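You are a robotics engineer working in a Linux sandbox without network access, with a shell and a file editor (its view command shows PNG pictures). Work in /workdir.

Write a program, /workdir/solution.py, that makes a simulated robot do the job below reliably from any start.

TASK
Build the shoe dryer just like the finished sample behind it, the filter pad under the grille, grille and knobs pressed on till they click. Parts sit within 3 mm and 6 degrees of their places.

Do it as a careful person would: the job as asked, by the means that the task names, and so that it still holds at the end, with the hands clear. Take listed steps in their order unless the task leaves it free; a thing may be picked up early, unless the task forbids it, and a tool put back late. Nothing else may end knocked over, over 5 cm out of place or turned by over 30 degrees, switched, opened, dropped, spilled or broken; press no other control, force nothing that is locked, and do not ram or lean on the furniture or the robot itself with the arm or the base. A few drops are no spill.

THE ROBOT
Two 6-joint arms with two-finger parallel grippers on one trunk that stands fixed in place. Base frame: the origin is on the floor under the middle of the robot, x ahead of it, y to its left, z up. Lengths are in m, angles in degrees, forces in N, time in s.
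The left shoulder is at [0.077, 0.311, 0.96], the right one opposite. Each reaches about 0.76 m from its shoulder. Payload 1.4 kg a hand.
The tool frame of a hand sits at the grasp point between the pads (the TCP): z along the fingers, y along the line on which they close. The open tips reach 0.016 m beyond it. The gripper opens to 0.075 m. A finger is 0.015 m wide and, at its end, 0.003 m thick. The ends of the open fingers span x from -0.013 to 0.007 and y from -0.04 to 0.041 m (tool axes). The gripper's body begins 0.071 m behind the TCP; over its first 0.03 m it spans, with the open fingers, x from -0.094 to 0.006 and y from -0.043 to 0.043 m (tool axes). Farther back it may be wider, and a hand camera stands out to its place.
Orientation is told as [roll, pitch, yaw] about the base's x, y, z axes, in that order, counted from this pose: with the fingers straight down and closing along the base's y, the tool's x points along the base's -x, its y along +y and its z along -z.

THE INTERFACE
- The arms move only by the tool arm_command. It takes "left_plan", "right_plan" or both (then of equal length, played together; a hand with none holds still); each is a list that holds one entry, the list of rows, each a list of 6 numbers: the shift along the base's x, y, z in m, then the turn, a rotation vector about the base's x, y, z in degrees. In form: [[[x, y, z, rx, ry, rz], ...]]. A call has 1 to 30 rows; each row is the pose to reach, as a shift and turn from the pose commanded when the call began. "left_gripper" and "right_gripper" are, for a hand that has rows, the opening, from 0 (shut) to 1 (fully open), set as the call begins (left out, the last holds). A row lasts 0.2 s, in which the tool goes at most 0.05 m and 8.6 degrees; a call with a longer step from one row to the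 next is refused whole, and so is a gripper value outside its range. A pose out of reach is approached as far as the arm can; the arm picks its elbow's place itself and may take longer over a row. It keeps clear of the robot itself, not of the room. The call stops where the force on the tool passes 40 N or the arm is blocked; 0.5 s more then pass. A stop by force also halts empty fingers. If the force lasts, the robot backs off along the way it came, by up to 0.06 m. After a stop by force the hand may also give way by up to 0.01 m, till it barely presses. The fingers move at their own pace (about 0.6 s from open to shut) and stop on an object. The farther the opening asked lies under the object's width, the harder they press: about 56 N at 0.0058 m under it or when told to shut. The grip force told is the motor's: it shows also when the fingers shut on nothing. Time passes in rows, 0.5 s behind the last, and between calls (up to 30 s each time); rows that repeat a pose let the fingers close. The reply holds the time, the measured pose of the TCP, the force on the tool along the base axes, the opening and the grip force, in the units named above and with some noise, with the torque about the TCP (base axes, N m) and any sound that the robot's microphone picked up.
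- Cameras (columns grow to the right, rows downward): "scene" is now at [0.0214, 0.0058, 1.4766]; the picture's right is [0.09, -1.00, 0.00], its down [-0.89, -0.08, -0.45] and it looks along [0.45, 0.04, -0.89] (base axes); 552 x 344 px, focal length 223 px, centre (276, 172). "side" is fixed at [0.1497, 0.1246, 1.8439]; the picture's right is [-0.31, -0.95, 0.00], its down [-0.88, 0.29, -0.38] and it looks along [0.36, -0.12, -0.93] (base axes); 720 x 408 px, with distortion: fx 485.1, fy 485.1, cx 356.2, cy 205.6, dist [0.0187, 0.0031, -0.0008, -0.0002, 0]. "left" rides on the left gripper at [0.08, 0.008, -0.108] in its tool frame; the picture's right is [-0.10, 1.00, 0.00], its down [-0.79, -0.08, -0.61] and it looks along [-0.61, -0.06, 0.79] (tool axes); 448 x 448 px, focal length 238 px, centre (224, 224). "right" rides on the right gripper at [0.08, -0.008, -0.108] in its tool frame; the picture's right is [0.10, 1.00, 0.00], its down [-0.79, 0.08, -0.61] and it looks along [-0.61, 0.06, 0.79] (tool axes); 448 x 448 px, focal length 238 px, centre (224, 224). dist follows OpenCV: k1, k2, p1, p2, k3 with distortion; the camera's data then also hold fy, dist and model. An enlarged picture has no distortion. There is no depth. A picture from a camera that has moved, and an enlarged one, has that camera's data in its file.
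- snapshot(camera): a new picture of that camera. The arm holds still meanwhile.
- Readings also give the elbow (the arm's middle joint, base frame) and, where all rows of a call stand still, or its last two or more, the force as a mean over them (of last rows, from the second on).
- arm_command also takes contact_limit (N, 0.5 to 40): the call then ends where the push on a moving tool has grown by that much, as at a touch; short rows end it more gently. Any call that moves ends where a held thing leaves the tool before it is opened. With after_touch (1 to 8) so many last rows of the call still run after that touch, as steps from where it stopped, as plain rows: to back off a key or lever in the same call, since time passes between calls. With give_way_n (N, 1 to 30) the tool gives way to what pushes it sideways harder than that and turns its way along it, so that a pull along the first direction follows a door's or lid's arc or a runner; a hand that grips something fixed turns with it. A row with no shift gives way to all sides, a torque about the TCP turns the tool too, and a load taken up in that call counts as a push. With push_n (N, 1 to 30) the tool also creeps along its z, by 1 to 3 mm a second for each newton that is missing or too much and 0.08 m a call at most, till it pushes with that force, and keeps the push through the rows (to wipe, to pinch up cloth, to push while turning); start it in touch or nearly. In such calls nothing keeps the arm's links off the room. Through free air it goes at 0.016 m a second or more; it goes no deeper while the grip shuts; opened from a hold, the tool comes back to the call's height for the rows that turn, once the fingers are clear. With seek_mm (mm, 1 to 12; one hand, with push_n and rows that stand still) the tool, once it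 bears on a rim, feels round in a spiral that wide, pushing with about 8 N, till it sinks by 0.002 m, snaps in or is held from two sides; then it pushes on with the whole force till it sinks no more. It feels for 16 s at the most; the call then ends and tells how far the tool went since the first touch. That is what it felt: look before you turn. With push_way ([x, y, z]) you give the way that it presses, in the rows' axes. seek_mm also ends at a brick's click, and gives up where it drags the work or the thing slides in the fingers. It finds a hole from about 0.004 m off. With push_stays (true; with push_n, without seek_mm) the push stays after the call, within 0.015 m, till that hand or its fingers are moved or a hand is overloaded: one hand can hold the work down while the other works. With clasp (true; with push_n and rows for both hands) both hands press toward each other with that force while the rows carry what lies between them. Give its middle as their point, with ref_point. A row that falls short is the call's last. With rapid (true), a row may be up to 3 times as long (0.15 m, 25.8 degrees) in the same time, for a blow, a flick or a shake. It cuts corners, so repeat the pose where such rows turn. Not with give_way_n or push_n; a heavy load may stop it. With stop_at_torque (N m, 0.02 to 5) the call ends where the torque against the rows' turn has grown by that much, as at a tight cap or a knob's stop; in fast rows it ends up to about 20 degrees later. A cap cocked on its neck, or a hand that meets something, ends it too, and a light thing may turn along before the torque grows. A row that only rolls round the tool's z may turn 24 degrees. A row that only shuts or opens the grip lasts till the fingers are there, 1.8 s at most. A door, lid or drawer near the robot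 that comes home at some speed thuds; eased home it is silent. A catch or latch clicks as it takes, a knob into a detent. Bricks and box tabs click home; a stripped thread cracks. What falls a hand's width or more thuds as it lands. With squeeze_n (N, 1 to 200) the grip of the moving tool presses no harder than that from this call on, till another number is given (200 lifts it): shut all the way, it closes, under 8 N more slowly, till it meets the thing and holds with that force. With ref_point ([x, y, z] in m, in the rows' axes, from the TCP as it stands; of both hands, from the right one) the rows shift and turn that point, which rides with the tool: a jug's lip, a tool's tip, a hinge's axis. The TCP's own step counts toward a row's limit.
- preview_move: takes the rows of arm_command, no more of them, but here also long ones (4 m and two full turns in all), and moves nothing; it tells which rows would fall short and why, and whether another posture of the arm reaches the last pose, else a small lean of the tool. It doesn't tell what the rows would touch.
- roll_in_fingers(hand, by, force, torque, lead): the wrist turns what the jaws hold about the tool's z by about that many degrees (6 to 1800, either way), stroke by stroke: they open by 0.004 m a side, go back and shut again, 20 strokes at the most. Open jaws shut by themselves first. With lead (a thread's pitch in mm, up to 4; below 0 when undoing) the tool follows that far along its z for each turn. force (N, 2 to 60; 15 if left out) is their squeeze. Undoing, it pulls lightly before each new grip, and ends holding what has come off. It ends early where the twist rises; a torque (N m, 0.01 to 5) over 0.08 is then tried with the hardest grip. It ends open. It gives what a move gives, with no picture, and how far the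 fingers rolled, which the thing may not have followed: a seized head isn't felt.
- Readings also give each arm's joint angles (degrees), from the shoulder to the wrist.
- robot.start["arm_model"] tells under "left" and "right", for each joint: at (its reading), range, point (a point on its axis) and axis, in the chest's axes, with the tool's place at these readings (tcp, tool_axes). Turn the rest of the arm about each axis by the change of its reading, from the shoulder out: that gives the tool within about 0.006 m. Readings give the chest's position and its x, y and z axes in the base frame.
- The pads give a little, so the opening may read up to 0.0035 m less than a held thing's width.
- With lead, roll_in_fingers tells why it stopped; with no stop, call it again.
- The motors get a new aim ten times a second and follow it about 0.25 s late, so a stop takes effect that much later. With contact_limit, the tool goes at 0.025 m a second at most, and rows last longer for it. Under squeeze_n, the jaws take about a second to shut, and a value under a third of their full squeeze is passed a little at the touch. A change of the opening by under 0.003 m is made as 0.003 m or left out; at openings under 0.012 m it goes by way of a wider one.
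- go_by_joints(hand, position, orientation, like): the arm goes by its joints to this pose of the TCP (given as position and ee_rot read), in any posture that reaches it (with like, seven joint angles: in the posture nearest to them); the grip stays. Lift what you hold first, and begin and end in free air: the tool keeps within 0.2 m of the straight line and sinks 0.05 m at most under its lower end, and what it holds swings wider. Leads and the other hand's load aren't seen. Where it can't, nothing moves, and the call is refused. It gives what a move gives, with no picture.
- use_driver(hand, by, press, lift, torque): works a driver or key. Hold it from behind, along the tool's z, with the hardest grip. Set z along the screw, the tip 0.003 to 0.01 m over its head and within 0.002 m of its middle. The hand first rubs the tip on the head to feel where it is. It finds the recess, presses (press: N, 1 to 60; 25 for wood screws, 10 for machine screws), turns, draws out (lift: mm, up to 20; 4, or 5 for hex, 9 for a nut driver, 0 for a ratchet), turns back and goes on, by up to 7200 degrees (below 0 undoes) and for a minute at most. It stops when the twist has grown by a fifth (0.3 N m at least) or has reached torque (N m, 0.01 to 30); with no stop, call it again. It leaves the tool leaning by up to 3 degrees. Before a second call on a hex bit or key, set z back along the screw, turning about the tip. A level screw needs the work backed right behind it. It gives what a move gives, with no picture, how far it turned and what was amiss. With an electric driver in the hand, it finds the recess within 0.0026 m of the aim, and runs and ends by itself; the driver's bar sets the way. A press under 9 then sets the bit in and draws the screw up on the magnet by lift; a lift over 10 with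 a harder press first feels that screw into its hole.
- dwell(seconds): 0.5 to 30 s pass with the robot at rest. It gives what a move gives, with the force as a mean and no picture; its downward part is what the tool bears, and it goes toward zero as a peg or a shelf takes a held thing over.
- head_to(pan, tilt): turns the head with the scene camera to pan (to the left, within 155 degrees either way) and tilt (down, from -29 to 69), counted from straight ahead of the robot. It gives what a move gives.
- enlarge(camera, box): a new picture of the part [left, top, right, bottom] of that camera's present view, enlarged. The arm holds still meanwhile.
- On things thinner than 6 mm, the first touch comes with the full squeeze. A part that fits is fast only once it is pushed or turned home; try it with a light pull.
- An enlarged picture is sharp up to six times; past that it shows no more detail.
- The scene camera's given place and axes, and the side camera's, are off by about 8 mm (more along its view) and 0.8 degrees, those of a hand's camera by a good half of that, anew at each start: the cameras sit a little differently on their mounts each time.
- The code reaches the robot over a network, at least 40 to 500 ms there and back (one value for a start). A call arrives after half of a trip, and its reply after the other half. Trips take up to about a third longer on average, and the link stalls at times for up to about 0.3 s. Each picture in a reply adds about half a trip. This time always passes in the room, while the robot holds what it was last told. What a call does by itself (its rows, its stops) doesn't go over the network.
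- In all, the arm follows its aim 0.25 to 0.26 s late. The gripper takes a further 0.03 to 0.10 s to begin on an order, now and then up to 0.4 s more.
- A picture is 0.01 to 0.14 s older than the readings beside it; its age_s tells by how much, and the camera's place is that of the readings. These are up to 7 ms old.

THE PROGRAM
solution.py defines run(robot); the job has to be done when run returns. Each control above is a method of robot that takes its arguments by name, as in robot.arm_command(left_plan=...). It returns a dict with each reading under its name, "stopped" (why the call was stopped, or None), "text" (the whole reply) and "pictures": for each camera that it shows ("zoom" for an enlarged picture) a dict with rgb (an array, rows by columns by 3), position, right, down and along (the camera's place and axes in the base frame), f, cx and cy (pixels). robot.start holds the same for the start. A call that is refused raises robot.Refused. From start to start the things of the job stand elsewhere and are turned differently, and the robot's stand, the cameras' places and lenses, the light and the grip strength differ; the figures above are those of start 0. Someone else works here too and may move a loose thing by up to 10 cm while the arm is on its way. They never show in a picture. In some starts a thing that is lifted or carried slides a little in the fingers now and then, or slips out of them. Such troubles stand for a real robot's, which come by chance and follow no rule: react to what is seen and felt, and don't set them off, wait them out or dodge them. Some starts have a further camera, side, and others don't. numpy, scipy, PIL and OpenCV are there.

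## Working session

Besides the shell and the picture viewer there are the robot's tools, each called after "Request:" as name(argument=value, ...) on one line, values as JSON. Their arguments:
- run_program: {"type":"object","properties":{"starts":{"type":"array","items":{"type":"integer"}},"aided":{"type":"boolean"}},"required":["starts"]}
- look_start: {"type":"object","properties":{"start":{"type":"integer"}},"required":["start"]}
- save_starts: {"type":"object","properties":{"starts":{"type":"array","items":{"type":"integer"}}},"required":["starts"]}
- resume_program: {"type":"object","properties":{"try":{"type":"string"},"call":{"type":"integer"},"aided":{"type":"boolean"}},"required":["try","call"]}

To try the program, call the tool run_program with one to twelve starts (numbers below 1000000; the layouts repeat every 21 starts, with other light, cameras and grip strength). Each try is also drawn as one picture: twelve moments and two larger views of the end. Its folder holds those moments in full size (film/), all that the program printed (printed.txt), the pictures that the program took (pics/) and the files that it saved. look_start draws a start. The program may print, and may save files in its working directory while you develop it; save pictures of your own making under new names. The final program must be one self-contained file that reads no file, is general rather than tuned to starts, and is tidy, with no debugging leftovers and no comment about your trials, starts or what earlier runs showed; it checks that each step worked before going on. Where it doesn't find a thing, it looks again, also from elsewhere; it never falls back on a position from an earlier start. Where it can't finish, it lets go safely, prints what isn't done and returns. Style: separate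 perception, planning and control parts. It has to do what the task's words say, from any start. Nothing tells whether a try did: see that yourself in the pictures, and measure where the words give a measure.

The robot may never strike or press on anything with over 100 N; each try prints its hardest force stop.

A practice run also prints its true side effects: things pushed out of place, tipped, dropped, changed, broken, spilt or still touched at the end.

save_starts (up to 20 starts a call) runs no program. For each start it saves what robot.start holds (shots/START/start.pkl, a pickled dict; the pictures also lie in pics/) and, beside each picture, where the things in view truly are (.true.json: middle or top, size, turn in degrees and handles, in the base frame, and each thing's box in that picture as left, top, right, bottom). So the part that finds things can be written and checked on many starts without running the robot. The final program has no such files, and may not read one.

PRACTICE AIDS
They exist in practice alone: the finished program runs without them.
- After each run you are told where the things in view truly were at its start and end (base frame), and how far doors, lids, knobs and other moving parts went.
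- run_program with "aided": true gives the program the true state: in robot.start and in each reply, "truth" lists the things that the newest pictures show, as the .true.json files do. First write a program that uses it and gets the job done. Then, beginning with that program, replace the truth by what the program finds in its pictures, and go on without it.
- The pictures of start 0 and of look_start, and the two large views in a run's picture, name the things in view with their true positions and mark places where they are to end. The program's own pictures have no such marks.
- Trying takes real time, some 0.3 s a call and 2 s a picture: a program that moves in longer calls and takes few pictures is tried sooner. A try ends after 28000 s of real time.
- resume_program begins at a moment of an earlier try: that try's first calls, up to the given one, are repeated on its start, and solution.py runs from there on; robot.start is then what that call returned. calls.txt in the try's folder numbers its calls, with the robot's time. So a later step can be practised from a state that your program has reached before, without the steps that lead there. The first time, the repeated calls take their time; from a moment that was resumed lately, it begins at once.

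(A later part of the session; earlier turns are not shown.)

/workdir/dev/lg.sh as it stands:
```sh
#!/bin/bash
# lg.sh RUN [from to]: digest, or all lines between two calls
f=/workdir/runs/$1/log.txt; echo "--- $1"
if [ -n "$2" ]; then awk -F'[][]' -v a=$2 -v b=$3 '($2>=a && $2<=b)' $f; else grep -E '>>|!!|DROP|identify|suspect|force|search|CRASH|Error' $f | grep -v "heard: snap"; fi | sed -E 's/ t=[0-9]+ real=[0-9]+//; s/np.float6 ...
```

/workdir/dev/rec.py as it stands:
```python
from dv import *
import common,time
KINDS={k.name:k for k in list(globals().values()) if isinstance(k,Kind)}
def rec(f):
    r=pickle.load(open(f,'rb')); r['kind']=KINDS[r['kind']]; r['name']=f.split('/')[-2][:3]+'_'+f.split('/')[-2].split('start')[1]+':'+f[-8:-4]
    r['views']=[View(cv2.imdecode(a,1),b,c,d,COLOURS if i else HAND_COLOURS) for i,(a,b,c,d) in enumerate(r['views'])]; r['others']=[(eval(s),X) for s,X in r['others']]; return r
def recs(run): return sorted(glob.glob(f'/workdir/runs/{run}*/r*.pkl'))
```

```bash
cd /workdir && cat src/e_eyes.py; ls dev; cat dev/t52.py
```

```text
# ======================================================================================================
# Perception: the cameras and what they tell about the scene
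# ======================================================================================================


class Link:
    """The robot and its latest readings."""

    def __init__(self, robot):
        self.robot, self.reply = robot, robot.start

    def call(self, control, **arguments):
        self.reply = {**self.reply, **getattr(self.robot, control)(**arguments)}
        return self.reply

    def tool(self, hand):
        turn = Rotation.from_euler("xyz", self.reply[hand + "_ee_rot"], degrees=True).as_matrix()
        return pose(turn, self.reply[hand + "_position"]) @ TOOL_DOWN

    def joints(self, hand):
        return solve(SIDES[hand], self.tool(hand))

    def opening(self, hand):
        return self.reply[hand + "_grip_width"]


class Camera:
    """Gives views that are balanced on the white base. `correct` turns a told camera pose into the believed one."""

    def __init__(self, link, name, told, correct, colours=COLOURS):
        picture = link.robot.start["pictures"][name]
        self.link, self.name, self.told, self.correct, self.colours = link, name, told, correct, colours
        self.f, self.centre = picture["f"], np.array([picture["cx"], picture["cy"]])
        self.size, self.gains = np.array(picture["rgb"].shape[1::-1]), np.ones(3, np.float32)

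    def view(self, picture):
        rgb = np.clip(picture["rgb"] * self.gains, 0, 255).astype(np.uint8)
        centre = (picture["cx"] - 0.5, picture["cy"] - 0.5)
        return View(rgb, picture["f"], centre, self.correct(camera_pose(picture)), self.colours)

    def whole(self):
        return self.view(self.link.call("snapshot", camera=self.name)["pictures"][self.name])

    def part(self, corner, span):
        corner = np.clip(corner, 0, self.size - span)
        box = [float(v) for v in np.r_[corner, np.minimum(corner + span, self.size)]]
        return self.view(self.link.call("enlarge", camera=self.name, box=box)["pictures"]["zoom"])

    def bounds(self, points):
        pixels = project(self.correct(self.told()), self.f, self.centre, points).clip(0, self.size)
        return (pixels.min(0) + pixels.max(0)) / 2, np.ptp(pixels, axis=0)

    def close(self, shape, T, margin):
        return self.around(apply(T, shape.skin), margin)

    def around(self, points, margin):
        """An enlarged view of the points and a margin round them."""
        middle, extent = self.bounds((points[:, None] + margin * np.vstack([np.eye(3), -np.eye(3)])).reshape(-1, 3))
        span = max((extent / self.size).max(), 1 / 6) * self.size
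        return self.whole() if span[0] > 0.9 * self.size[0] else self.part(middle - span / 2, span)

    def mosaic(self, points, zoom=3):
        """Enlarged views that cover the points, joined into one."""
        middle, extent = self.bounds(points)
        span = self.size / zoom
        counts = np.clip(np.ceil(extent / span - 0.05), 1, zoom).astype(int)
        first = np.round(np.clip(middle - counts * span / 2, 0, self.size - counts * span) * zoom) / zoom
        rows = [[self.part(first + span * [i, j], span) for i in range(counts[0])] for j in range(counts[1])]
        rgb = np.vstack([np.hstack([tile.rgb for tile in row]) for row in rows])
        return View(rgb, rows[0][0].f, rows[0][0].centre, rows[0][0].T)

    def balance(self, view, base, others):
        top = view.image[(level_mask(view, base, 240, 114, 0) & ~grown(silhouette(view, others), 3)) > 0]
        top = top[(top.max(1) < 247) & (top.min(1) > 110)]
        if len(top) > 500:
            white = np.median(top, axis=0) / self.gains
            self.gains = (white.mean() / white).astype(np.float32)


class Eyes:
    """Keeps the scene up to date. The head camera's first view of the base fixes the world's frame."""

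    def __init__(self, link):
        self.link, self.scene, self.first_view = link, None, None
        self.head_pose, self.head_error = camera_pose(link.robot.start["pictures"]["scene"]), np.eye(4)
        self.head = Camera(link, "scene", lambda: self.head_pose, lambda told: told @ self.head_error)
        self.models, self.cameras = {}, {}
        for hand in SIDES:
            self.add_arm(hand)

    def add_arm(self, hand):
        link = self.link
        lens = inv(link.tool(hand)) @ camera_pose(link.robot.start["pictures"][hand])
        model = self.models[hand] = ArmModel(SIDES[hand], lens, link.reply["head pan, tilt"][0] * DEG)
        self.cameras[hand] = Camera(link, hand, lambda: link.tool(hand) @ lens,
                                    lambda told: model.camera(solve(model.side, told @ inv(lens))), HAND_COLOURS)

    def arm_things(self, hand):
        model, q = self.models[hand], self.link.joints(hand)
        return model.things(q, self.link.opening(hand)) + [(CAMERA_ARM, model.tool(q))]

    def robot_things(self):
        return [(TRUNK, np.eye(4))] + [thing for hand in SIDES for thing in self.arm_things(hand)]

    def own_fingers(self, hand, view):
        return hand_things(view.T @ inv(self.models[hand].mount), self.link.opening(hand))

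    def aim_head(self, pan, tilt):
        self.link.call("head_to", pan=float(pan), tilt=float(np.clip(tilt, -29, 69)))
        self.head_pose = self.head.whole().T @ inv(self.head_error)

    def discover(self):
        """Finds the base and reads the sample. Tells whether both were seen."""
        view = self.head.whole()
        view = View(cv2.resize(view.rgb, None, fx=2, fy=2, interpolation=cv2.INTER_CUBIC), 2 * view.f, 2 * view.centre + 0.5, view.T)
        rough = find_base(view, self.robot_things())
        if rough.score < LIKELY:
            return False
        x, y, z = (rough.T @ shift(y=0.04))[:3, 3] - view.T[:3, 3]
        self.aim_head(np.arctan2(y, x) / DEG, np.arctan2(-z, np.hypot(x, y)) / DEG)
        others = self.robot_things()
        view = self.head.close(BASE, rough.T, 0.03)
        base = locate(DRYER_BASE, [rough.T], view, 0.03, spread(20, [1, 1, 3]), others)
        if base.score < LIKELY:
            return False
        self.head.balance(view, base.T, others)
        level = moved(base.T, np.r_[0, 0, 0, turn_between(base.T[:3, 2], UP)])
        self.head_error = inv(self.head_pose) @ level @ inv(base.T) @ view.T
        sample = find_sample(self.head.mosaic(apply(level, cuboid(0.5, 0.25, 0, 0.1, y=0.3))), level, others)
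        if sample.score < 0.5:
            return False
        seats = read_sample(self.head.close(FINISHED, sample.T, 0.005), sample.T, others)
        things = [(PLINTH, sample.T), (BASE, sample.T)] + [(seat.kind.shape, sample.T @ seat.place) for seat in seats]
        self.scene = Scene(level, things, seats)
        for model in self.models.values():
            model.face(np.arctan2(level[1, 1], level[0, 1]))
        return True

    def survey(self):
        """Checks the base and all known parts with the head camera, and looks for the parts that are missing."""
        scene, robot = self.scene, self.robot_things()
        view = self.head.mosaic(apply(scene.base, np.vstack([WORK_AREA, cuboid(0.8, 0.36, -0.05, 0.09)])))
        self.follow_base(view, robot)
        for part in list(scene.parts):
            others = robot + scene.things([part])
            if visible_share(part.kind.shape, part.T, view, others) < 0.4:
                continue
            if part in scene.loose:
                finding = locate(part.kind, [part.T], view, 0.005, ON_A_TOP, others, best=1)
                if finding.score < 0.45:
                    scene.remove(part)
                elif norm(difference(part.T, finding.T)[:3]) > 0.002:
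                    part.T, part.doubtful = finding.T, part.doubtful or finding.score < LIKELY
            elif colour_agreement(part.kind, part.T, view, others) < 0.1:
                scene.remove(part)
        self.find_seated(view, robot)
        changed = changes(self.first_view or view, view)
        self.search(view, robot, changed)
        self.search_changes(view, robot, changed)
        self.first_view = self.first_view or view

    def find_seated(self, view, robot):
        """Takes note of parts that turn out to be in their seats after a failed move."""
        scene = self.scene
        for seat in (seat for seat in scene.seats if scene.failed(seat.kind) and not seat.kind.clicks):
            kind, goal = seat.kind, scene.base @ seat.place
            near = [part for part in scene.loose if part.kind is kind and norm(part.T[:3, 3] - goal[:3, 3]) < 0.012]
            others = robot + scene.things(near)
            if seat.ready and (near or kind in scene.missing()) and colour_agreement(kind, goal, view, others) > 0.4:
                finding = find_standing(kind, goal, [self.head.close(kind.shape, goal, 0.02)], others)
                if finding and finding.score > 0.65 and is_seated(kind, finding.T, goal):
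                    seat.part = Part(kind, goal)
                    scene.parts = [part for part in scene.parts if part not in near] + [seat.part]

    def follow_base(self, view, robot):
        scene = self.scene
        others = robot + scene.things()[1:]
        base = locate(DRYER_BASE, [scene.base], view, 0.01, spread([5, 5, 0.1], [0.05, 0.05, 3]), others, best=1)
        if base.fit is None or base.fit.quality < 0.5:
            turned = scene.base @ rot(2, np.arange(-30, 31, 5) * DEG)
            wide = locate(DRYER_BASE, turned, view, 0.12, spread([9, 9, 0.1], [0.05, 0.05, 5]), robot)
            base = wide if wide.score > max(base.score + 0.1, LIKELY) else Finding(DRYER_BASE, scene.base)
        if norm(apply(base.T, BASE.points) - apply(scene.base, BASE.points)).max() > 0.002:
            for seat in scene.seats:
                if seat.part:
                    seat.part.T = base.T @ inv(scene.base) @ seat.part.T
            scene.base = base.T

    def unexplained(self, view, robot, changed):
        """Mask of where the view shows the work area and nothing that is known to stand there."""
        scene = self.scene
        covered = silhouette(view, robot + scene.things()[1:] + scene.phantoms)
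        covered |= silhouette(view, [(BASE, scene.base)]) & ~changed
        area = level_mask(view, scene.base, *np.ptp(WORK_AREA, axis=0)[:2] / MM + [60, 100], -BASE_HEIGHT, y=45)
        return area & ~grown(covered, 2)

    def search(self, view, robot, changed):
        scene, disturbed = self.scene, self.first_view is not None
        free = self.unexplained(view, robot, changed)
        for found in find_parts(view, scene.missing(), free, scene.base, robot + scene.things(), disturbed):
            scene.parts.append(Part(found.kind, found.T, doubtful=disturbed or found.score < 0.7))

    def search_changes(self, view, robot, changed):
        """Suspects a missing part where its colour has turned up since the first survey."""
        scene = self.scene
        for kind in scene.missing():
            pixel = largest_patch(view, kind.colour, self.unexplained(view, robot, changed) & changed)
            if pixel is not None:
                x, y, _ = view.on_level([pixel], scene.level + 0.02)[0]
                scene.parts.append(Part(kind, shift(x, y, scene.level) @ kind.rests[0], doubtful=True))

    def surroundings(self, camera, point, kind):
        """An enlarged view of all that may belong to a part near a point."""
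        return camera.around(point[None], 1.5 * kind.shape.radius + 0.02)

    def examine(self, hand, part, above):
        """Settles how a doubtful part lies, from the head's view `above` and the hand's present one."""
        scene, point = self.scene, middle_of(part.kind.shape, part.T)
        near = self.surroundings(self.cameras[hand], point, part.kind)
        goals = [scene.base @ seat.place for seat in scene.seats if seat.kind is part.kind and seat.ready]
        stuck = [T for goal in goals if is_near(goal, part.T, 0.03, np.inf) for T in stuck_poses(part.kind, goal)]
        finding = identify(part.kind, [part.T, *stuck], above, near, scene.base, scene.things([part]))
        if finding.score > 0.68:
            part.T, part.doubtful = finding.T, False
        else:
            scene.dismiss(part)

    def search_by_hand(self, hand):
        view = self.cameras[hand].whole()
        self.search(view, self.own_fingers(hand, view), np.zeros_like(view.shown))

    def calibrate(self, hand):
        """Learns about an arm's errors from one view of the base, if the base is seen well. Returns the view."""
        model, scene, camera = self.models[hand], self.scene, self.cameras[hand]
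        view = camera.whole()
        others = self.own_fingers(hand, view) + scene.things()[1:]
        unsure = np.sqrt(np.diag(model.doubt(model.joints_at(view.T), scene.base)))
        guesses = scene.base @ rot(2, np.array([0, -0.7, 0.7, -1.5, 1.5, -2.5, 2.5]) * unsure[5])
        base = locate(DRYER_BASE, guesses, view, min(3 * norm(unsure[:3]), 0.08), 2 * unsure.reshape(2, 3).max(1).repeat(3), others, level=False)
        if base.fit and base.fit.quality > 0.7 and base.fit.count > 60:
            model.learn(model.joints_at(view.T), scene.base, inv(view.T) @ base.T, base.fit.information)
            camera.balance(view, base.T, others)
        return view

    def find_fingertips(self, hand, views):
        """Learns where the fingers are from views in which they stand before different backgrounds."""
        model, tips = self.models[hand], fingertips(self.link.opening(hand))
        views = [View(view.rgb, view.f, view.centre, model.mount) for view in views]
        fit = fit_shape(tips, np.eye(4), spread(4, 0.3), views, reaches=(9, 6, 4, 3, 2, 1.5))
        if fit.quality > 0.4:
            model.learn_tcp((inv(model.mount) @ fit.T)[:3, 3])

    def part_on_table(self, hand, part, reach):
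        """Where a part stands, as that arm has to take it; None if it isn't seen there."""
        kind = part.kind
        view = self.cameras[hand].close(kind.shape, part.T, reach + 0.008)
        others = self.own_fingers(hand, view) + self.scene.things([part])
        turns = (0, -12, 12) if reach > 0.01 else (0,)
        guesses = [moved(part.T, np.r_[0, 0, 0, 0, 0, turn * DEG]) for turn in turns]
        sigma = spread([2.5, 2.5, 1.2], [0.6, 0.6, 4]) if kind.is_upright(part.T) else spread([2.5, 2.5, 1.5], [2, 2, 4])
        finding = locate(kind, guesses[:1] if kind.turns > 2 else guesses, view, reach, sigma, others, best=1)
        return finding.T if finding.score > LIKELY else None

    def hold_of(self, hand, kind, hold, turns=(0,)):
        """A held part's pose in the tool's frame, given what it's believed to be; None if it isn't seen."""
        model = self.models[hand]
        tool = model.tool(self.link.joints(hand))
        view = self.cameras[hand].close(kind.shape, tool @ hold, 0.018)
        tool = view.T @ inv(model.mount)
        finding = find_held(kind, tool, hold, [view], self.own_fingers(hand, view), turns)
        return inv(tool) @ finding.T if finding else None

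    def at_seat(self, hand, seat, hold=None, part=None, learn=False):
        """Measures a part near its seat with the hand's and the head's camera.

        It is either held (`hold`) or stands free (`part`). Returns its pose, the pose that it is to have and its
        hold, or None if it isn't seen.
        """
        model, scene, camera = self.models[hand], self.scene, self.cameras[hand]
        kind, goal, held = seat.kind, scene.base @ seat.place, part is None
        whole = camera.whole()
        q = model.joints_at(whole.T)
        T = model.tool(q) @ hold if held else part.T
        near, above = camera.close(kind.shape, T, 0.016), self.head.close(kind.shape, T, 0.04)
        things = scene.things([part])[1:]

        others = self.own_fingers(hand, whole) + things + [(kind.shape, T)]
        base = fit_shape(BASE, scene.base, 2 * model.doubt(q, scene.base), [whole, near], others, reaches=(7, 5, 4, 3, 2, 1.5))
        if base.quality > 0.5:
            if learn:
                model.learn(q, scene.base, inv(whole.T) @ base.T, base.information)
            near.T = scene.base @ inv(base.T) @ near.T
        tool = near.T @ inv(model.mount)
        T = tool @ hold if held else T
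        arm = self.own_fingers(hand, near) + self.arm_things(hand)[3:-1]
        base = fit_shape(BASE, scene.base, spread(0.5, 0.05), [above], arm + things + [(kind.shape, T)], reaches=(3, 2, 1.5))
        if base.quality > 0.5:
            above.T = scene.base @ inv(base.T) @ above.T

        views, others = [near, above], arm + things + [(BASE, scene.base)]
        if seat.under and seat.under.kind in DUCTS:
            duct = seat.under.part
            rest = [thing for thing in others if thing[1] is not duct.T] + [(kind.shape, T)]
            fit = fit_shape(duct.kind.shape, scene.base @ seat.under.place, spread([0.5, 0.5, 0.3], 0.7), views, rest,
                            duct.kind.colour, reaches=reaches_for(near, T, 0.002))
            goal = fit.T @ inv(seat.under.place) @ seat.place if fit.quality > 0.4 else goal
        finding = find_held(kind, tool, hold, views, others) if held else find_standing(kind, T, views, others)
        return (finding.T, most_like(finding.T, goal @ kind.twins), inv(tool) @ finding.T) if finding else None


bases.pkl
build.sh
cams6.pkl
cams6b.pkl
common.py
debug.py
dv.py
e1.py
e2.py
e3.py
e4.py
e5.py
e6.py
e7.py
e8.py
ed.py
im.py
k0.py
k1.py
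k2.py
k3.py
layouts.py
lg.sh
lib0.py
lib1.py
m0.py
m1.py
m10.py
m2.py
m3.py
m4.py
m5.py
m6.py
m7.py
m8.py
m9.py
plan_all.sh
rec.py
show.py
stats.py
survey.pkl
t1.py
t10.py
t11.py
t12.py
t13.py
t14.py
t15.py
t16.py
t17.py
t2.py
t20.py
t21.py
t22.py
t23.py
t24.py
t25.py
t26.py
t27.py
t3.py
t30.py
t31.py
t32.py
t33.py
t34.py
t35.py
t36.py
t37.py
t38.py
t39.py
t4.py
t40.py
t41.py
t42.py
t43.py
t44.py
t45.py
t46.py
t47.py
t48.py
t49.py
t5.py
t50.py
t51.py
t52.py
t6.py
t7.py
t8.py
t9.py
views7.pkl
views7b.pkl
vis0.py
wide.py
x1.py
x2.py
x3.py
from t51 import *
G=locate.__globals__; old=locate; L=[]; B=[]
def loc(kind,poses,view,*a,**k):
    f=old(kind,poses,view,*a,**k)
    (L if kind is SAMPLE_BASE else B).append(f)
    return f
G['locate']=loc; G['read_sample']=lambda *a:[]
for run in sys.argv[1:]:
    L.clear(); B.clear(); e=Eyes(Link(Fake(run)))
    try: ok=e.discover()
    except Exception as x: ok=repr(x)[:30]
    q=lambda f:f.fit.quality if f.fit else 0
    if not L: print(run,ok); continue
    rel=lambda f:(inv(B[-1].T)@f.T)[:3,3]
    good=[f for f in L if abs(rel(f)-[0,.29,.07]).max()<.012]; bad=[f for f in L if abs(rel(f)-[0,.29,.07]).max()>.03]
    print(run,ok,'base rough %.2f/%.2f n%d close %.2f/%.2f'%(max(f.score for f in B[:-1]),max(q(f) for f in B[:-1]),len(B),B[-1].score,q(B[-1])),'| sample n',len(L),'%.2f/%.2f'%(max([f.score for f in good],default=0),max(map(q,good),default=0)),'wrong %.2f/%.2f'%(max([f.score for f in bad],default=0),max(map(q,bad),default=0)),flush=True)
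```

```bash
cd /workdir && cat src/h_control.py
```

```text
# ======================================================================================================
# Control
# ======================================================================================================


class Setback(Exception):
    """A step didn't work out. The builder looks at the table anew and goes on from there."""


class Arm:
    """Moves one arm to true poses."""

    def __init__(self, link, hand, model):
        self.link, self.hand, self.model = link, hand, model
        self.clicked = False
        self.start_over()

    def start_over(self):
        self.command, self.q = self.link.tool(self.hand), self.link.joints(self.hand)
        self.lags = []   # by how much the joints have stayed behind their commands hereabouts

    @property
    def aim(self):
        return self.model.tool(self.q)

    @property
    def tool(self):
        return self.model.tool(self.link.joints(self.hand))

    @property
    def opening(self):
        return self.link.opening(self.hand)

    @property
    def push(self):
        return self.link.reply[self.hand + "_ft_force"][2]

    def efforts(self, qs, pace, degrees):
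        """How many rows each step between joint angles takes, at a pace and a turn per row.

        A nearly stretched arm swings if its elbow moves fast, though the hand's way is short.
        """
        tools = chain(self.model.side, qs)[-1]
        turns = Rotation.from_matrix(tools[1:, :3, :3] @ tools[:-1, :3, :3].swapaxes(1, 2)).magnitude()
        bending = abs(np.diff(np.log(np.maximum(qs[:, 2] - STRAIGHT, 5 * DEG))))
        ways = norm(np.diff(tools[:, :3, 3], axis=0))
        return np.max([ways / pace, turns / (degrees * DEG), bending / (0.025 * degrees)], axis=0) + 1e-9

    def send(self, qs, **options):
        self.q, lag = qs[-1], np.mean(self.lags[-4:], axis=0) if self.lags else 0
        qs = np.vstack([solve(self.model.side, self.command), self.model.within_reach(np.add(qs, lag))])
        counts = np.ceil(self.efforts(qs, 0.042, 7.5)).astype(int)
        qs = np.vstack([np.linspace(a, b, count + 1)[1:] for a, b, count in zip(qs, qs[1:], counts)])
        for poses in np.split(chain(self.model.side, qs)[-1], range(30, len(qs), 30)):
            rows = [(difference(self.command, T) / spread(1000, 1)).tolist() for T in poses]
            try:
                reply = self.link.call("arm_command", **{self.hand + "_plan": [rows]}, **options)
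            except self.link.robot.Refused as refusal:
                raise Setback(f"a move was refused ({refusal})") from refusal
            self.command = poses[-1]
            self.clicked |= bool(re.search(r"heard:.*(snap|click)", reply["text"]))
            if reply["stopped"]:
                self.start_over()
                raise Setback(f"the {self.hand} arm was stopped ({reply['stopped']})")

    def follow(self, path, pace):
        """Goes through joint angles, easing in and out, by at most `pace` a row."""
        path, rows, self.lags = np.vstack([self.q, path]), [], []
        for start, end in zip(path, path[1:]):
            effort = np.r_[0, np.cumsum(self.efforts(np.linspace(start, end, 40), pace, 6.5))]
            steps = np.r_[0.5, np.ones(int(effort[-1])), 0.5, 0.2]
            marks = np.cumsum(steps) / steps.sum() * effort[-1]
            rows.append(start + np.interp(marks, effort, np.linspace(0, 1, 40))[:, None] * (end - start))
        self.send(np.vstack(rows + [path[-1]] * 2))

    def line(self, start, end, pace):
        step = difference(start, end)
        count = int(max(norm(step[:3]) / pace, norm(step[3:]) / (3 * DEG))) + 1
        return self.model.joints(np.array([moved(start, step * min(k / count, 1)) for k in range(1, count + 2)]))

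    def glide(self, T, pace=0.008):
        """Goes to a true pose in a straight line."""
        self.send(self.line(self.aim, T, pace))

    def come_to(self, T, way, tolerance):
        """Comes to a true pose along the direction `way`, till the readings are within a tolerance in x, y and z.

        Sticking joints don't follow small corrections, so each attempt makes the same run-up, and allows for the mean
        lag of the earlier ones. The very first stops short, as the lag isn't known yet.
        """
        goal = self.model.tool(self.model.within_reach(self.model.joints(T)))
        for count in range(6):
            aim = goal if self.lags else shift(*-0.006 * way) @ goal
            start = shift(*-0.018 * way) @ aim
            self.send(np.vstack([self.line(self.aim, start, 0.01), self.line(start, aim, 0.005)]))
            if not is_near(self.link.tool(self.hand), self.command, 0.04, 12):
                raise Setback(f"the {self.hand} arm doesn't follow its command")
            self.lags.append(solve(self.model.side, self.command) - self.link.joints(self.hand))
            if (abs(difference(self.tool, goal)[:3]) < np.multiply(tolerance, 1 + max(count - 2, 0) / 3)).all():
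                return

    def press_till_click(self, sideways):
        """Presses down on what the hand bears on, harder and harder."""
        touching, per_newton = self.q, pressing(self.model.side, self.link.joints(self.hand), sideways)
        for force in range(3, 37, 3):
            if self.clicked or self.push > 33:
                break
            self.send(touching + np.minimum(force + np.arange(-2, 3), force)[:, None] * per_newton)
        self.send(np.linspace(self.q, touching, 6))

    def open(self, width):
        self.send([self.q] * 2, **{self.hand + "_gripper": float(min(width / FULL_OPENING, 1))})

    def shut(self, squeeze):
        self.send([self.q] * 6, squeeze_n=squeeze, **{self.hand + "_gripper": 0.0})


@dataclass
class Load:
    """A part in a hand."""
    arm: Arm
    kind: Kind
    hold: np.ndarray     # its pose in the tool's frame
    width: float
    planned: np.ndarray  # the hold that it was meant to have
    origin: np.ndarray   # the pose from which it was taken

    @property
    def held(self):
        return self.arm.opening > 0.6 * self.width - 0.002

    def check(self):
        if not self.held:
            raise Setback(f"the {self.kind.name} has left the fingers")


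def attempt(step, *arguments):
    """Tells whether a step went through."""
    try:
        step(*arguments)
    except Setback as setback:
        print(f"Setback: {setback}.")
        return False
    return True


class Builder:
    def __init__(self, robot):
        self.link = Link(robot)
        self.eyes = Eyes(self.link)
        self.arms = {hand: Arm(self.link, hand, model) for hand, model in self.eyes.models.items()}
        self.rests = {hand: parked(model) for hand, model in self.eyes.models.items()}
        self.working, self.load = [], None

    @property
    def scene(self):
        return self.eyes.scene

    # ---- getting about

    def obstacles(self, arm):
        other = [thing for hand in SIDES if hand != arm.hand for thing in self.eyes.arm_things(hand)]
        return Obstacles.of(self.scene, more=other)

    def travel(self, arm, q):
        if abs(q - arm.q).max() < 1.5 * DEG:
            return
        load = self.load if self.load and self.load.arm is arm else None
        body = laden(load.kind, load.hold, arm.opening) if load else hand_spheres(arm.opening)
        path = route(arm.model, arm.q, q, body, self.obstacles(arm)) if self.scene else [arm.q, q]
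        if path is None:
            raise Setback("there is no clear way for the arm")
        arm.follow(path[1:], 0.028 if load else 0.038)
        if load:
            load.check()

    def back_off(self, arm):
        if self.load and self.load.arm is arm and self.load.held:
            arm.glide(shift(z=LIFT) @ arm.aim)
        elif abs(self.rests[arm.hand] - arm.q).max() > 1.5 * DEG:
            arm.open(arm.opening + 0.008)
            arm.glide(shift(*-0.045 * approach_of(arm.aim)) @ arm.aim)

    def put_away(self):
        load = self.load
        if load and load.held:
            self.check_hold()
            place = resting_place(self.scene, load.arm.model, load.kind, load.hold, load.width, load.arm.tool)
            self.put_down(load.origin if place is None else place)
        self.load = None
        for hand, arm in self.arms.items():
            self.travel(arm, self.rests[hand])

    def park(self, troubled=False):
        """Gets both hands empty and out of the way, from whatever state they are in."""
        for _ in range(4):
            for arm in self.arms.values() if troubled else ():
                attempt(self.back_off, arm)
            troubled = not attempt(self.put_away)
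            if not troubled:
                return
        raise Setback("the arms can't get clear")

    # ---- getting to know the table

    def prepare(self):
        self.park()
        pan, tilt = self.link.reply["head pan, tilt"]
        for turn in (0, 10, -10, 35, -35, 70, -70):
            if turn:
                self.eyes.aim_head(pan + turn, tilt)
            if self.eyes.discover():
                break
        else:
            raise Setback("the base and its sample aren't in sight")
        for hand, arm in self.arms.items():
            self.rests[hand] = out_of_sight(arm.model, self.scene.work_points, self.eyes.head_pose)
        self.park()
        self.eyes.survey()
        self.park(not attempt(self.look_past_arms))
        for arm in self.arms.values():
            self.park(not attempt(self.calibrate, arm))
            if len(arm.model.sightings) >= 3:
                self.working.append(arm)
        for arm in self.working:
            arm.model.outset = arm.model.errors[9:11] - np.mean([other.model.drift for other in self.working], axis=0)
        self.park(not attempt(self.look_by_hand))
        self.scene.spots = table_spots(self.scene)

    def calibrate(self, arm):
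        views = []
        for q in viewpoints(arm.model, self.scene.base[:3, 3], self.obstacles(arm), 11):
            if len(arm.model.sightings) < 7:
                self.travel(arm, q)
                views.append(self.eyes.calibrate(arm.hand))
        if arm.model.sightings:
            self.eyes.find_fingertips(arm.hand, views)

    def look_past_arms(self):
        """Looks for missing parts where the parked arms hide the table."""
        points, eye = self.scene.work_points, self.eyes.head_pose
        for hand, arm in self.arms.items():
            behind = points[hidden_by_arm(arm.model, arm.q, points, eye)]
            if self.scene.missing() and len(behind):
                self.travel(arm, out_of_sight(arm.model, behind, eye, swings=(95, 40, 0, -30)))
                self.eyes.survey()
                self.travel(arm, self.rests[hand])

    def look_by_hand(self):
        """Looks for missing parts with the hands' cameras."""
        for x, y in itertools.product((0, -0.2, 0.2, -0.4, 0.4), (0.12, -0.1)):
            target = apply(self.scene.base, np.array([[x, y, -0.04]]))[0]
            for arm in sorted(self.working, key=lambda arm: norm(shoulder_of(arm.model.side)[:3, 3] - target))[:1]:
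                for q in viewpoints(arm.model, target, self.obstacles(arm), 2):
                    if self.scene.missing():
                        self.travel(arm, q)
                        self.eyes.search_by_hand(arm.hand)
                self.travel(arm, self.rests[arm.hand])

    def inspect(self, part):
        """Looks at a doubtful part with the head and with a hand."""
        eyes, point = self.eyes, middle_of(part.kind.shape, part.T)
        above = eyes.surroundings(eyes.head, point, part.kind)
        options = lookouts(self.scene.things([part]), [arm.model for arm in self.working], point, above.T[:3, 3],
                           [self.obstacles(arm) for arm in self.working])
        if options:
            number, q = options[(part.unseen + len(self.scene.phantoms)) % min(len(options), 3)]
            self.travel(self.working[number], q)
            eyes.examine(self.working[number].hand, part, above)
        else:
            self.scene.dismiss(part)

    # ---- handling one part

    def confirm(self, arm, part, reach):
        """Updates a part's pose from the hand's camera. Tells whether it was seen."""
        T = self.eyes.part_on_table(arm.hand, part, reach)
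        if T is not None:
            before, part.T = part.T, T
            if not is_near(T, before, 0.012, 20):
                raise Setback(f"the {part.kind.name} stands otherwise than planned")
        return T is not None

    def reach_for(self, arm, move):
        """Brings the open fingers round a part."""
        part, opening = move.part, opening_for(move.width, PICK_GAP)
        arm.open(opening)
        self.travel(arm, arm.model.joints(backed_off(part.kind, part.T, part.T @ move.grasp)))
        if not self.confirm(arm, part, 0.015):
            part.unseen, part.doubtful = part.unseen + 1, True
            if part.unseen < 3:
                raise Setback(f"the {part.kind.name} isn't where it was")

        # With little room beside the fingers, they are lined up just over the part first.
        gap = (opening - move.width) / 2
        tight = gap < 0.005
        over, way = (shift(z=0.013), -np.array(UP)) if tight else (np.eye(4), approach_of(part.T @ move.grasp))
        for count in range(5):
            arm.come_to(over @ part.T @ move.grasp, way, [min(gap / 4, 0.0015)] * 2 + [0.0018])
            self.confirm(arm, part, 0.004)
            error = difference(arm.tool, over @ part.T @ move.grasp)
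            if (abs(error[:3] @ arm.tool[:3, :3]) < np.array([0.003, gap / 2.5, 0.003]) * (1 + count / 5)).all():
                break
        else:
            raise Setback(f"the fingers don't get round the {part.kind.name}")
        if tight:
            arm.glide(inv(over) @ arm.aim, 0.004)

    def pick(self, arm, move):
        part, kind, scene = move.part, move.part.kind, self.scene
        self.reach_for(arm, move)
        hold = squared(inv(arm.tool) @ part.T, move.grasp, move.skewed)
        arm.shut(kind.squeeze)
        if not (0.4 if move.skewed else 0.7) * move.width - 0.002 < arm.opening < move.width + 0.004:
            part.doubtful = True
            arm.open(opening_for(move.width, PICK_GAP))
            raise Setback(f"the {kind.name} isn't in the fingers as planned")
        scene.remove(part)
        self.load = Load(arm, kind, hold, arm.opening, inv(move.grasp), part.T)
        arm.glide(shift(z=LIFT + scene.sunk(part)) @ arm.aim)
        self.check_hold(range(-45, 46, 9) if move.skewed else (0,))

    def check_hold(self, turns=(0,)):
        load = self.load
        load.check()
        hold = self.eyes.hold_of(load.arm.hand, load.kind, load.hold, turns)
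        if hold is not None:
            load.hold = hold

    def has_room(self, place, seating=False):
        """Tells whether the load can be brought to a place, even if it has shifted in the fingers."""
        load = self.load
        if seating and load.kind.drop:
            place = shift(z=0.002) @ place
        costs = placing_costs(self.scene, load.arm.model, load.kind, load.hold, load.width, place[None], seating)
        return is_near(inv(load.hold), inv(load.planned), 0.005, 6) or np.isfinite(costs[0])

    def need_room(self, place, seating=False):
        if not self.has_room(place, seating):
            raise Setback(f"the {self.load.kind.name} has shifted too far in the fingers")

    def put_down(self, place):
        """Stands the load about as at `place`."""
        load, arm, kind = self.load, self.load.arm, self.load.kind
        level = kind.shape.lowest(place)
        self.travel(arm, arm.model.joints(shift(z=LIFT) @ place @ inv(load.hold)))
        self.check_hold()
        as_held = arm.tool @ load.hold
        T = levelled(kind, as_held, level)
        if not (is_near(T, as_held, np.inf, 30) and self.has_room(T)):
            T = shift(z=level - kind.shape.lowest(as_held)) @ as_held
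        arm.come_to(shift(z=0.003) @ T @ inv(load.hold), -np.array(UP), [0.004, 0.004, 0.009])
        arm.glide(shift(z=T[2, 3] - (arm.tool @ load.hold)[2, 3] - 0.006) @ arm.aim, 0.004)
        part = self.release(levelled(kind, arm.tool @ load.hold, self.scene.level), PICK_GAP)
        part.doubtful = not (kind.is_upright(load.origin) and kind.is_upright(as_held))

    def release(self, T, gap):
        load, arm = self.load, self.load.arm
        part = Part(load.kind, T)
        self.scene.parts.append(part)
        self.load = None
        arm.open(opening_for(load.width + 0.001, gap))
        arm.glide(backed_off(load.kind, T, arm.aim))
        return part

    def sight(self, seat, learn=False):
        """The load's pose and the pose that it is to have in the seat."""
        load = self.load
        load.check()
        seen = self.eyes.at_seat(load.arm.hand, seat, hold=load.hold, learn=learn)
        if seen is None:
            raise Setback(f"the {load.kind.name} can't be made out in the fingers")
        T, goal, load.hold = seen
        self.need_room(goal, seating=True)
        return T, goal

    def line_up(self, seat, offset, learn):
        """Brings the load just over its seat's rim, till the cameras find it in line. Returns its height."""
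        arm, kind = self.load.arm, self.load.kind
        over = shift(*offset, kind.entry + 0.004)
        (T, goal), aims = self.sight(seat, learn), []
        for count in range(8):
            error = difference(T, over @ goal)
            error[5] *= kind.turns <= 2
            aim = moved(T, error) @ inv(T) @ arm.tool

            # The joints' play scatters where the load comes to rest, so aims that nearly agree are averaged.
            aims = [other for other in aims[-2:] if count > 1 and is_near(other, aim, 0.003, 1.5)] + [aim]
            aim = moved(aim, np.mean([difference(aim, other) for other in aims], axis=0))
            if arm.model.slack(arm.model.joints(aim)) < -4 * DEG:
                break
            arm.come_to(aim, -np.array(UP), [0.0005, 0.0005, 0.002])
            T, goal = self.sight(seat)
            off = difference(over @ goal, T)
            in_line = norm(off[:2]) < (0.8 + 0.25 * count) * MM and abs(off[2]) < 0.003
            if in_line and is_near(T, goal, np.inf, 1.5 + 0.3 * count, kind.turns > 2):
                return T[2, 3] - goal[2, 3]
        raise Setback(f"the {kind.name} can't be lined up with its seat")

    def lower(self, height, count):
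        """Lowers the load into its seat. Tells whether it went home."""
        arm, kind = self.load.arm, self.load.kind
        top, start, way = arm.aim, arm.tool[2, 3], height - kind.drop
        arm.clicked = False
        if kind.drop:
            arm.glide(shift(z=-way - 0.002) @ top, 0.004)
            return start - arm.tool[2, 3] > way - 0.004
        on_rim = max(kind.entry - (0.003 if kind.clicks else 0.007), 0.005)
        for beyond in np.arange(0.008, 0.03 if kind.clicks else 0.06, 0.012):
            stopped = not attempt(arm.glide, shift(z=-way - beyond) @ top, 0.004)
            left = way - (start - arm.tool[2, 3])
            near = left < (on_rim if kind.clicks else 0.0015)
            if near or stopped or (left > on_rim and beyond > 0.015) or arm.push > 16:
                break
        if kind.clicks and near and not stopped:
            attempt(arm.press_till_click, 0.65 + 0.15 * count)
        arm.glide(shift(z=arm.tool[2, 3] - start - 0.005) @ top, 0.015)
        return arm.clicked if kind.clicks else left < 0.0035

    def is_in(self, seat):
        """Looks whether the whole foot of a load that is to fall the rest of its way has entered its seat."""
        load = self.load
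        seen = self.eyes.at_seat(load.arm.hand, seat, hold=load.hold)
        return seen is None or np.sort(apply(seen[0], load.kind.shape.corners)[:, 2])[3] < self.scene.base[2, 3] - MM

    def insert(self, seat, place):
        load, arm, kind = self.load, self.load.arm, self.load.kind
        self.need_room(place, seating=True)
        self.travel(arm, arm.model.joints(shift(z=kind.entry + LIFT - kind.drop) @ place @ inv(load.hold)))

        # A slanting hand pushes forward as it bears on a rim, and the likeliest error is one of depth in its view.
        behind, (x, y) = -1.2 * MM * arm.aim[:2, 2], unit(arm.model.camera(arm.q)[:2, 2]) * 1.4 * MM
        for count, offset in enumerate([(0, 0), (-x, -y), (x, y), (-x, -y), (-y, x), (y, -x)]):
            height = self.line_up(seat, behind + offset, learn=count == 0)
            hover = arm.aim
            if self.lower(height, count) and (not kind.drop or self.is_in(seat)):
                break
            arm.glide(shift(z=0.015) @ hover)
        else:
            raise Setback(f"the {kind.name} doesn't go home")
        part = self.release(self.scene.home(seat, arm.tool @ load.hold), RELEASE_GAP)
        seen = self.eyes.at_seat(arm.hand, seat, part=part)
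        if seen is None and not kind.clicks:
            self.scene.remove(part)
            raise Setback(f"the {kind.name} isn't seen in its seat")
        if not (kind.clicks or is_seated(kind, *seen[:2])):
            part.T, part.doubtful = seen[0], True
            raise Setback(f"the {kind.name} doesn't sit right")
        seat.part = part

    def carry_out(self, move):
        self.pick(self.working[move.arm], move)
        if move.seat:
            self.insert(move.seat, move.place)
        else:
            place = levelled(move.part.kind, move.place @ move.grasp @ self.load.hold, self.scene.level)
            self.need_room(place)
            self.put_down(place)

    # ---- the whole job

    def build(self):
        self.prepare()
        scene, idle = self.scene, 0
        for _ in range(MOST_MOVES):
            if not scene.open_seats or not self.working or idle == 4:
                return
            for part in [part for part in scene.loose if part.doubtful]:
                self.park(not attempt(self.inspect, part))
            move, missing = next_move(scene, [arm.model for arm in self.working]), len(scene.missing())
            idle = 0 if move else idle + 1
            if idle == 3:
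                scene.phantoms.clear()
            if move and not attempt(self.carry_out, move):
                scene.failures.append((move.part.kind, move.part.T @ move.grasp, move.place @ move.grasp))
                self.park(troubled=True)
            self.park()
            self.eyes.survey()
            if len(scene.missing()) > (missing if move else 0):
                self.park(not (attempt(self.look_past_arms) and attempt(self.look_by_hand)))

    def finish(self, troubled):
        """Lets go of what is still held, takes the hands away and tells what isn't done."""
        if not attempt(self.park, troubled) and self.load:
            attempt(self.load.arm.open, self.load.width + 2 * PICK_GAP)
        if not self.scene:
            print("Not done: nothing is assembled.")
        elif self.scene.open_seats:
            print("Not done: " + ", ".join(seat.kind.name for seat in self.scene.open_seats) + ".")
        else:
            print("The shoe dryer is built.")


def run(robot):
    builder, built = Builder(robot), False
    try:
        built = attempt(builder.build)
    except (robot.Refused, ValueError) as problem:
        print(f"Stopping: {problem}.")
    finally:
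        builder.finish(troubled=not built)
```

```bash
cd /workdir/dev && cat ed.py && cat t51.py && W=170 ./lg.sh 031_start56 345 385
```

```text
def sub(f,a,b,n=1):
    f='/workdir/'+f; s=open(f).read(); assert s.count(a)>=1,(f,a); open(f,'w').write(s.replace(a,b) if n==0 else s.replace(a,b,n))
def between(f,a,b,new):
    f='/workdir/'+f; s=open(f).read(); i=s.index(a); j=s.index(b,i) if b else len(s); open(f,'w').write(s[:i]+new+s[j:])
G,M,R,S,C,D,E,P,H=('src/'+n+'.py' for n in 'a_geometry b_models b_robot b_scene c_edges d_finding e_eyes g_planning h_control'.split())
DBG='dev/debug.py'
from rec import *
import sys,os
np.set_printoptions(precision=2,suppress=True,linewidth=200)
def pic(f):
    d=json.load(open(f[:-4]+'.json')); d['rgb']=cv2.imread(f)[...,::-1].copy(); return d
class Fake:
    def __init__(s,run):
        d=f'/workdir/runs/{run}/pics/'; s.fs=[f for f in sorted(glob.glob(d+'*.png'))[:30] if '000_' not in f and ('scene' in f or 'zoom' in f)]
        s.start={'pictures':{n:pic(d+f'000_{n}.png') for n in('scene','left','right')},'head pan, tilt':[0,60]}
        for h in SIDES:
            T=chain(SIDES[h],parked(ArmModel(SIDES[h],np.eye(4),0)))[-1]; s.start[h+'_position']=T[:3,3]; s.start[h+'_ee_rot']=Rotation.from_matrix((T@inv(TOOL_DOWN))[:3,:3]).as_euler('xyz',degrees=True); s.start[h+'_grip_width']=.075
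    def snapshot(s,camera): return {'pictures':{'scene':pic(s.fs.pop(0))}}
    def enlarge(s,camera,box): return {'pictures':{'zoom':pic(s.fs.pop(0))}}
    def head_to(s,**k): s.fs.pop(0) if False else 0; return {}
if __name__=='__main__':
  G=locate.__globals__; old=locate; L=[]
  def loc(kind,poses,view,*a,**k):
    f=old(kind,poses,view,*a,**k)
    if kind is SAMPLE_BASE: L.append((f,view))
    return f
  G['locate']=loc
  for run in sys.argv[1:]:
    L.clear(); F=Fake(run); 
    idx=[int(os.path.basename(f)[:3]) for f in F.fs]
    e=Eyes(Link(F)); G['read_sample']=lambda *a:[]
    try: ok=e.discover()
    except Exception as x: ok=repr(x)
    if not L: print(run,ok); continue
    f,v=max(L,key=lambda x:x[0].score); print(run,ok,len(L),'best %.2f q %.2f'%(f.score,f.fit.quality),f.T[:3,3],e.head.gains,[round(x[0].score,2) for x in L][:12] if len(sys.argv)==2 else '',flush=True)
    save('/workdir/v/a.png',np.hstack([draw(v,[(SAMPLE,f.T)]),np.dstack([likeness(v,'white')*255]*3).astype(np.uint8)]))
--- 031_start56
[348] == short duct left table cost 5.3 w 32 tilt 65>65 from [752.1 153.7 745.] to [455.5 63.2 745.]
[352] look 0.93 moved [1.9 3.6 -1.6 0.1 0.2 4.1] e[2.6 3.4 -1.6] t0 tool err 
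[359] look 0.37 moved [-57.5 -5.3 -0.4 -0. -0.1 0.7] e[-54.9 -2. -1.9] t0 tool err [-56.9 -5.9 1.5 -0.1 -0.6 0.7]
[361] >> Setback: the short duct isn't in the fingers as planned.
[363] !! [] stopped in row 11 (left hand): the arm was blocked; the commanded pose is now the measured one
[363] >> Setback: the left arm was stopped (stopped in row 11 (left hand): the arm was blocked; the commanded pose is now the measured one).
[371] search: missing 1 found [('shoe nozzle', [507.0, 143.0, 745.0], (1.0))] still []
[374] identify short duct 0.94 at [744.1 163.1 791.] tilt 1 e[-2.5 -0.7 -1.] t0 2s
[378] identify shoe nozzle 0.92 at [504.9 155.9 768.4] tilt 0 e[0.2 1.8 0.4] t0 4s
[379] == short duct left table cost 3.4 w 32 tilt 69>70 from [743.7 163.3 744.] to [455.4 23.2 745.]
[383] look 0.96 moved [3.4 0.1 -0.6 0.1 0.3 -1.3] e[1.1 -0.6 -1.6] t0 tool err 
```

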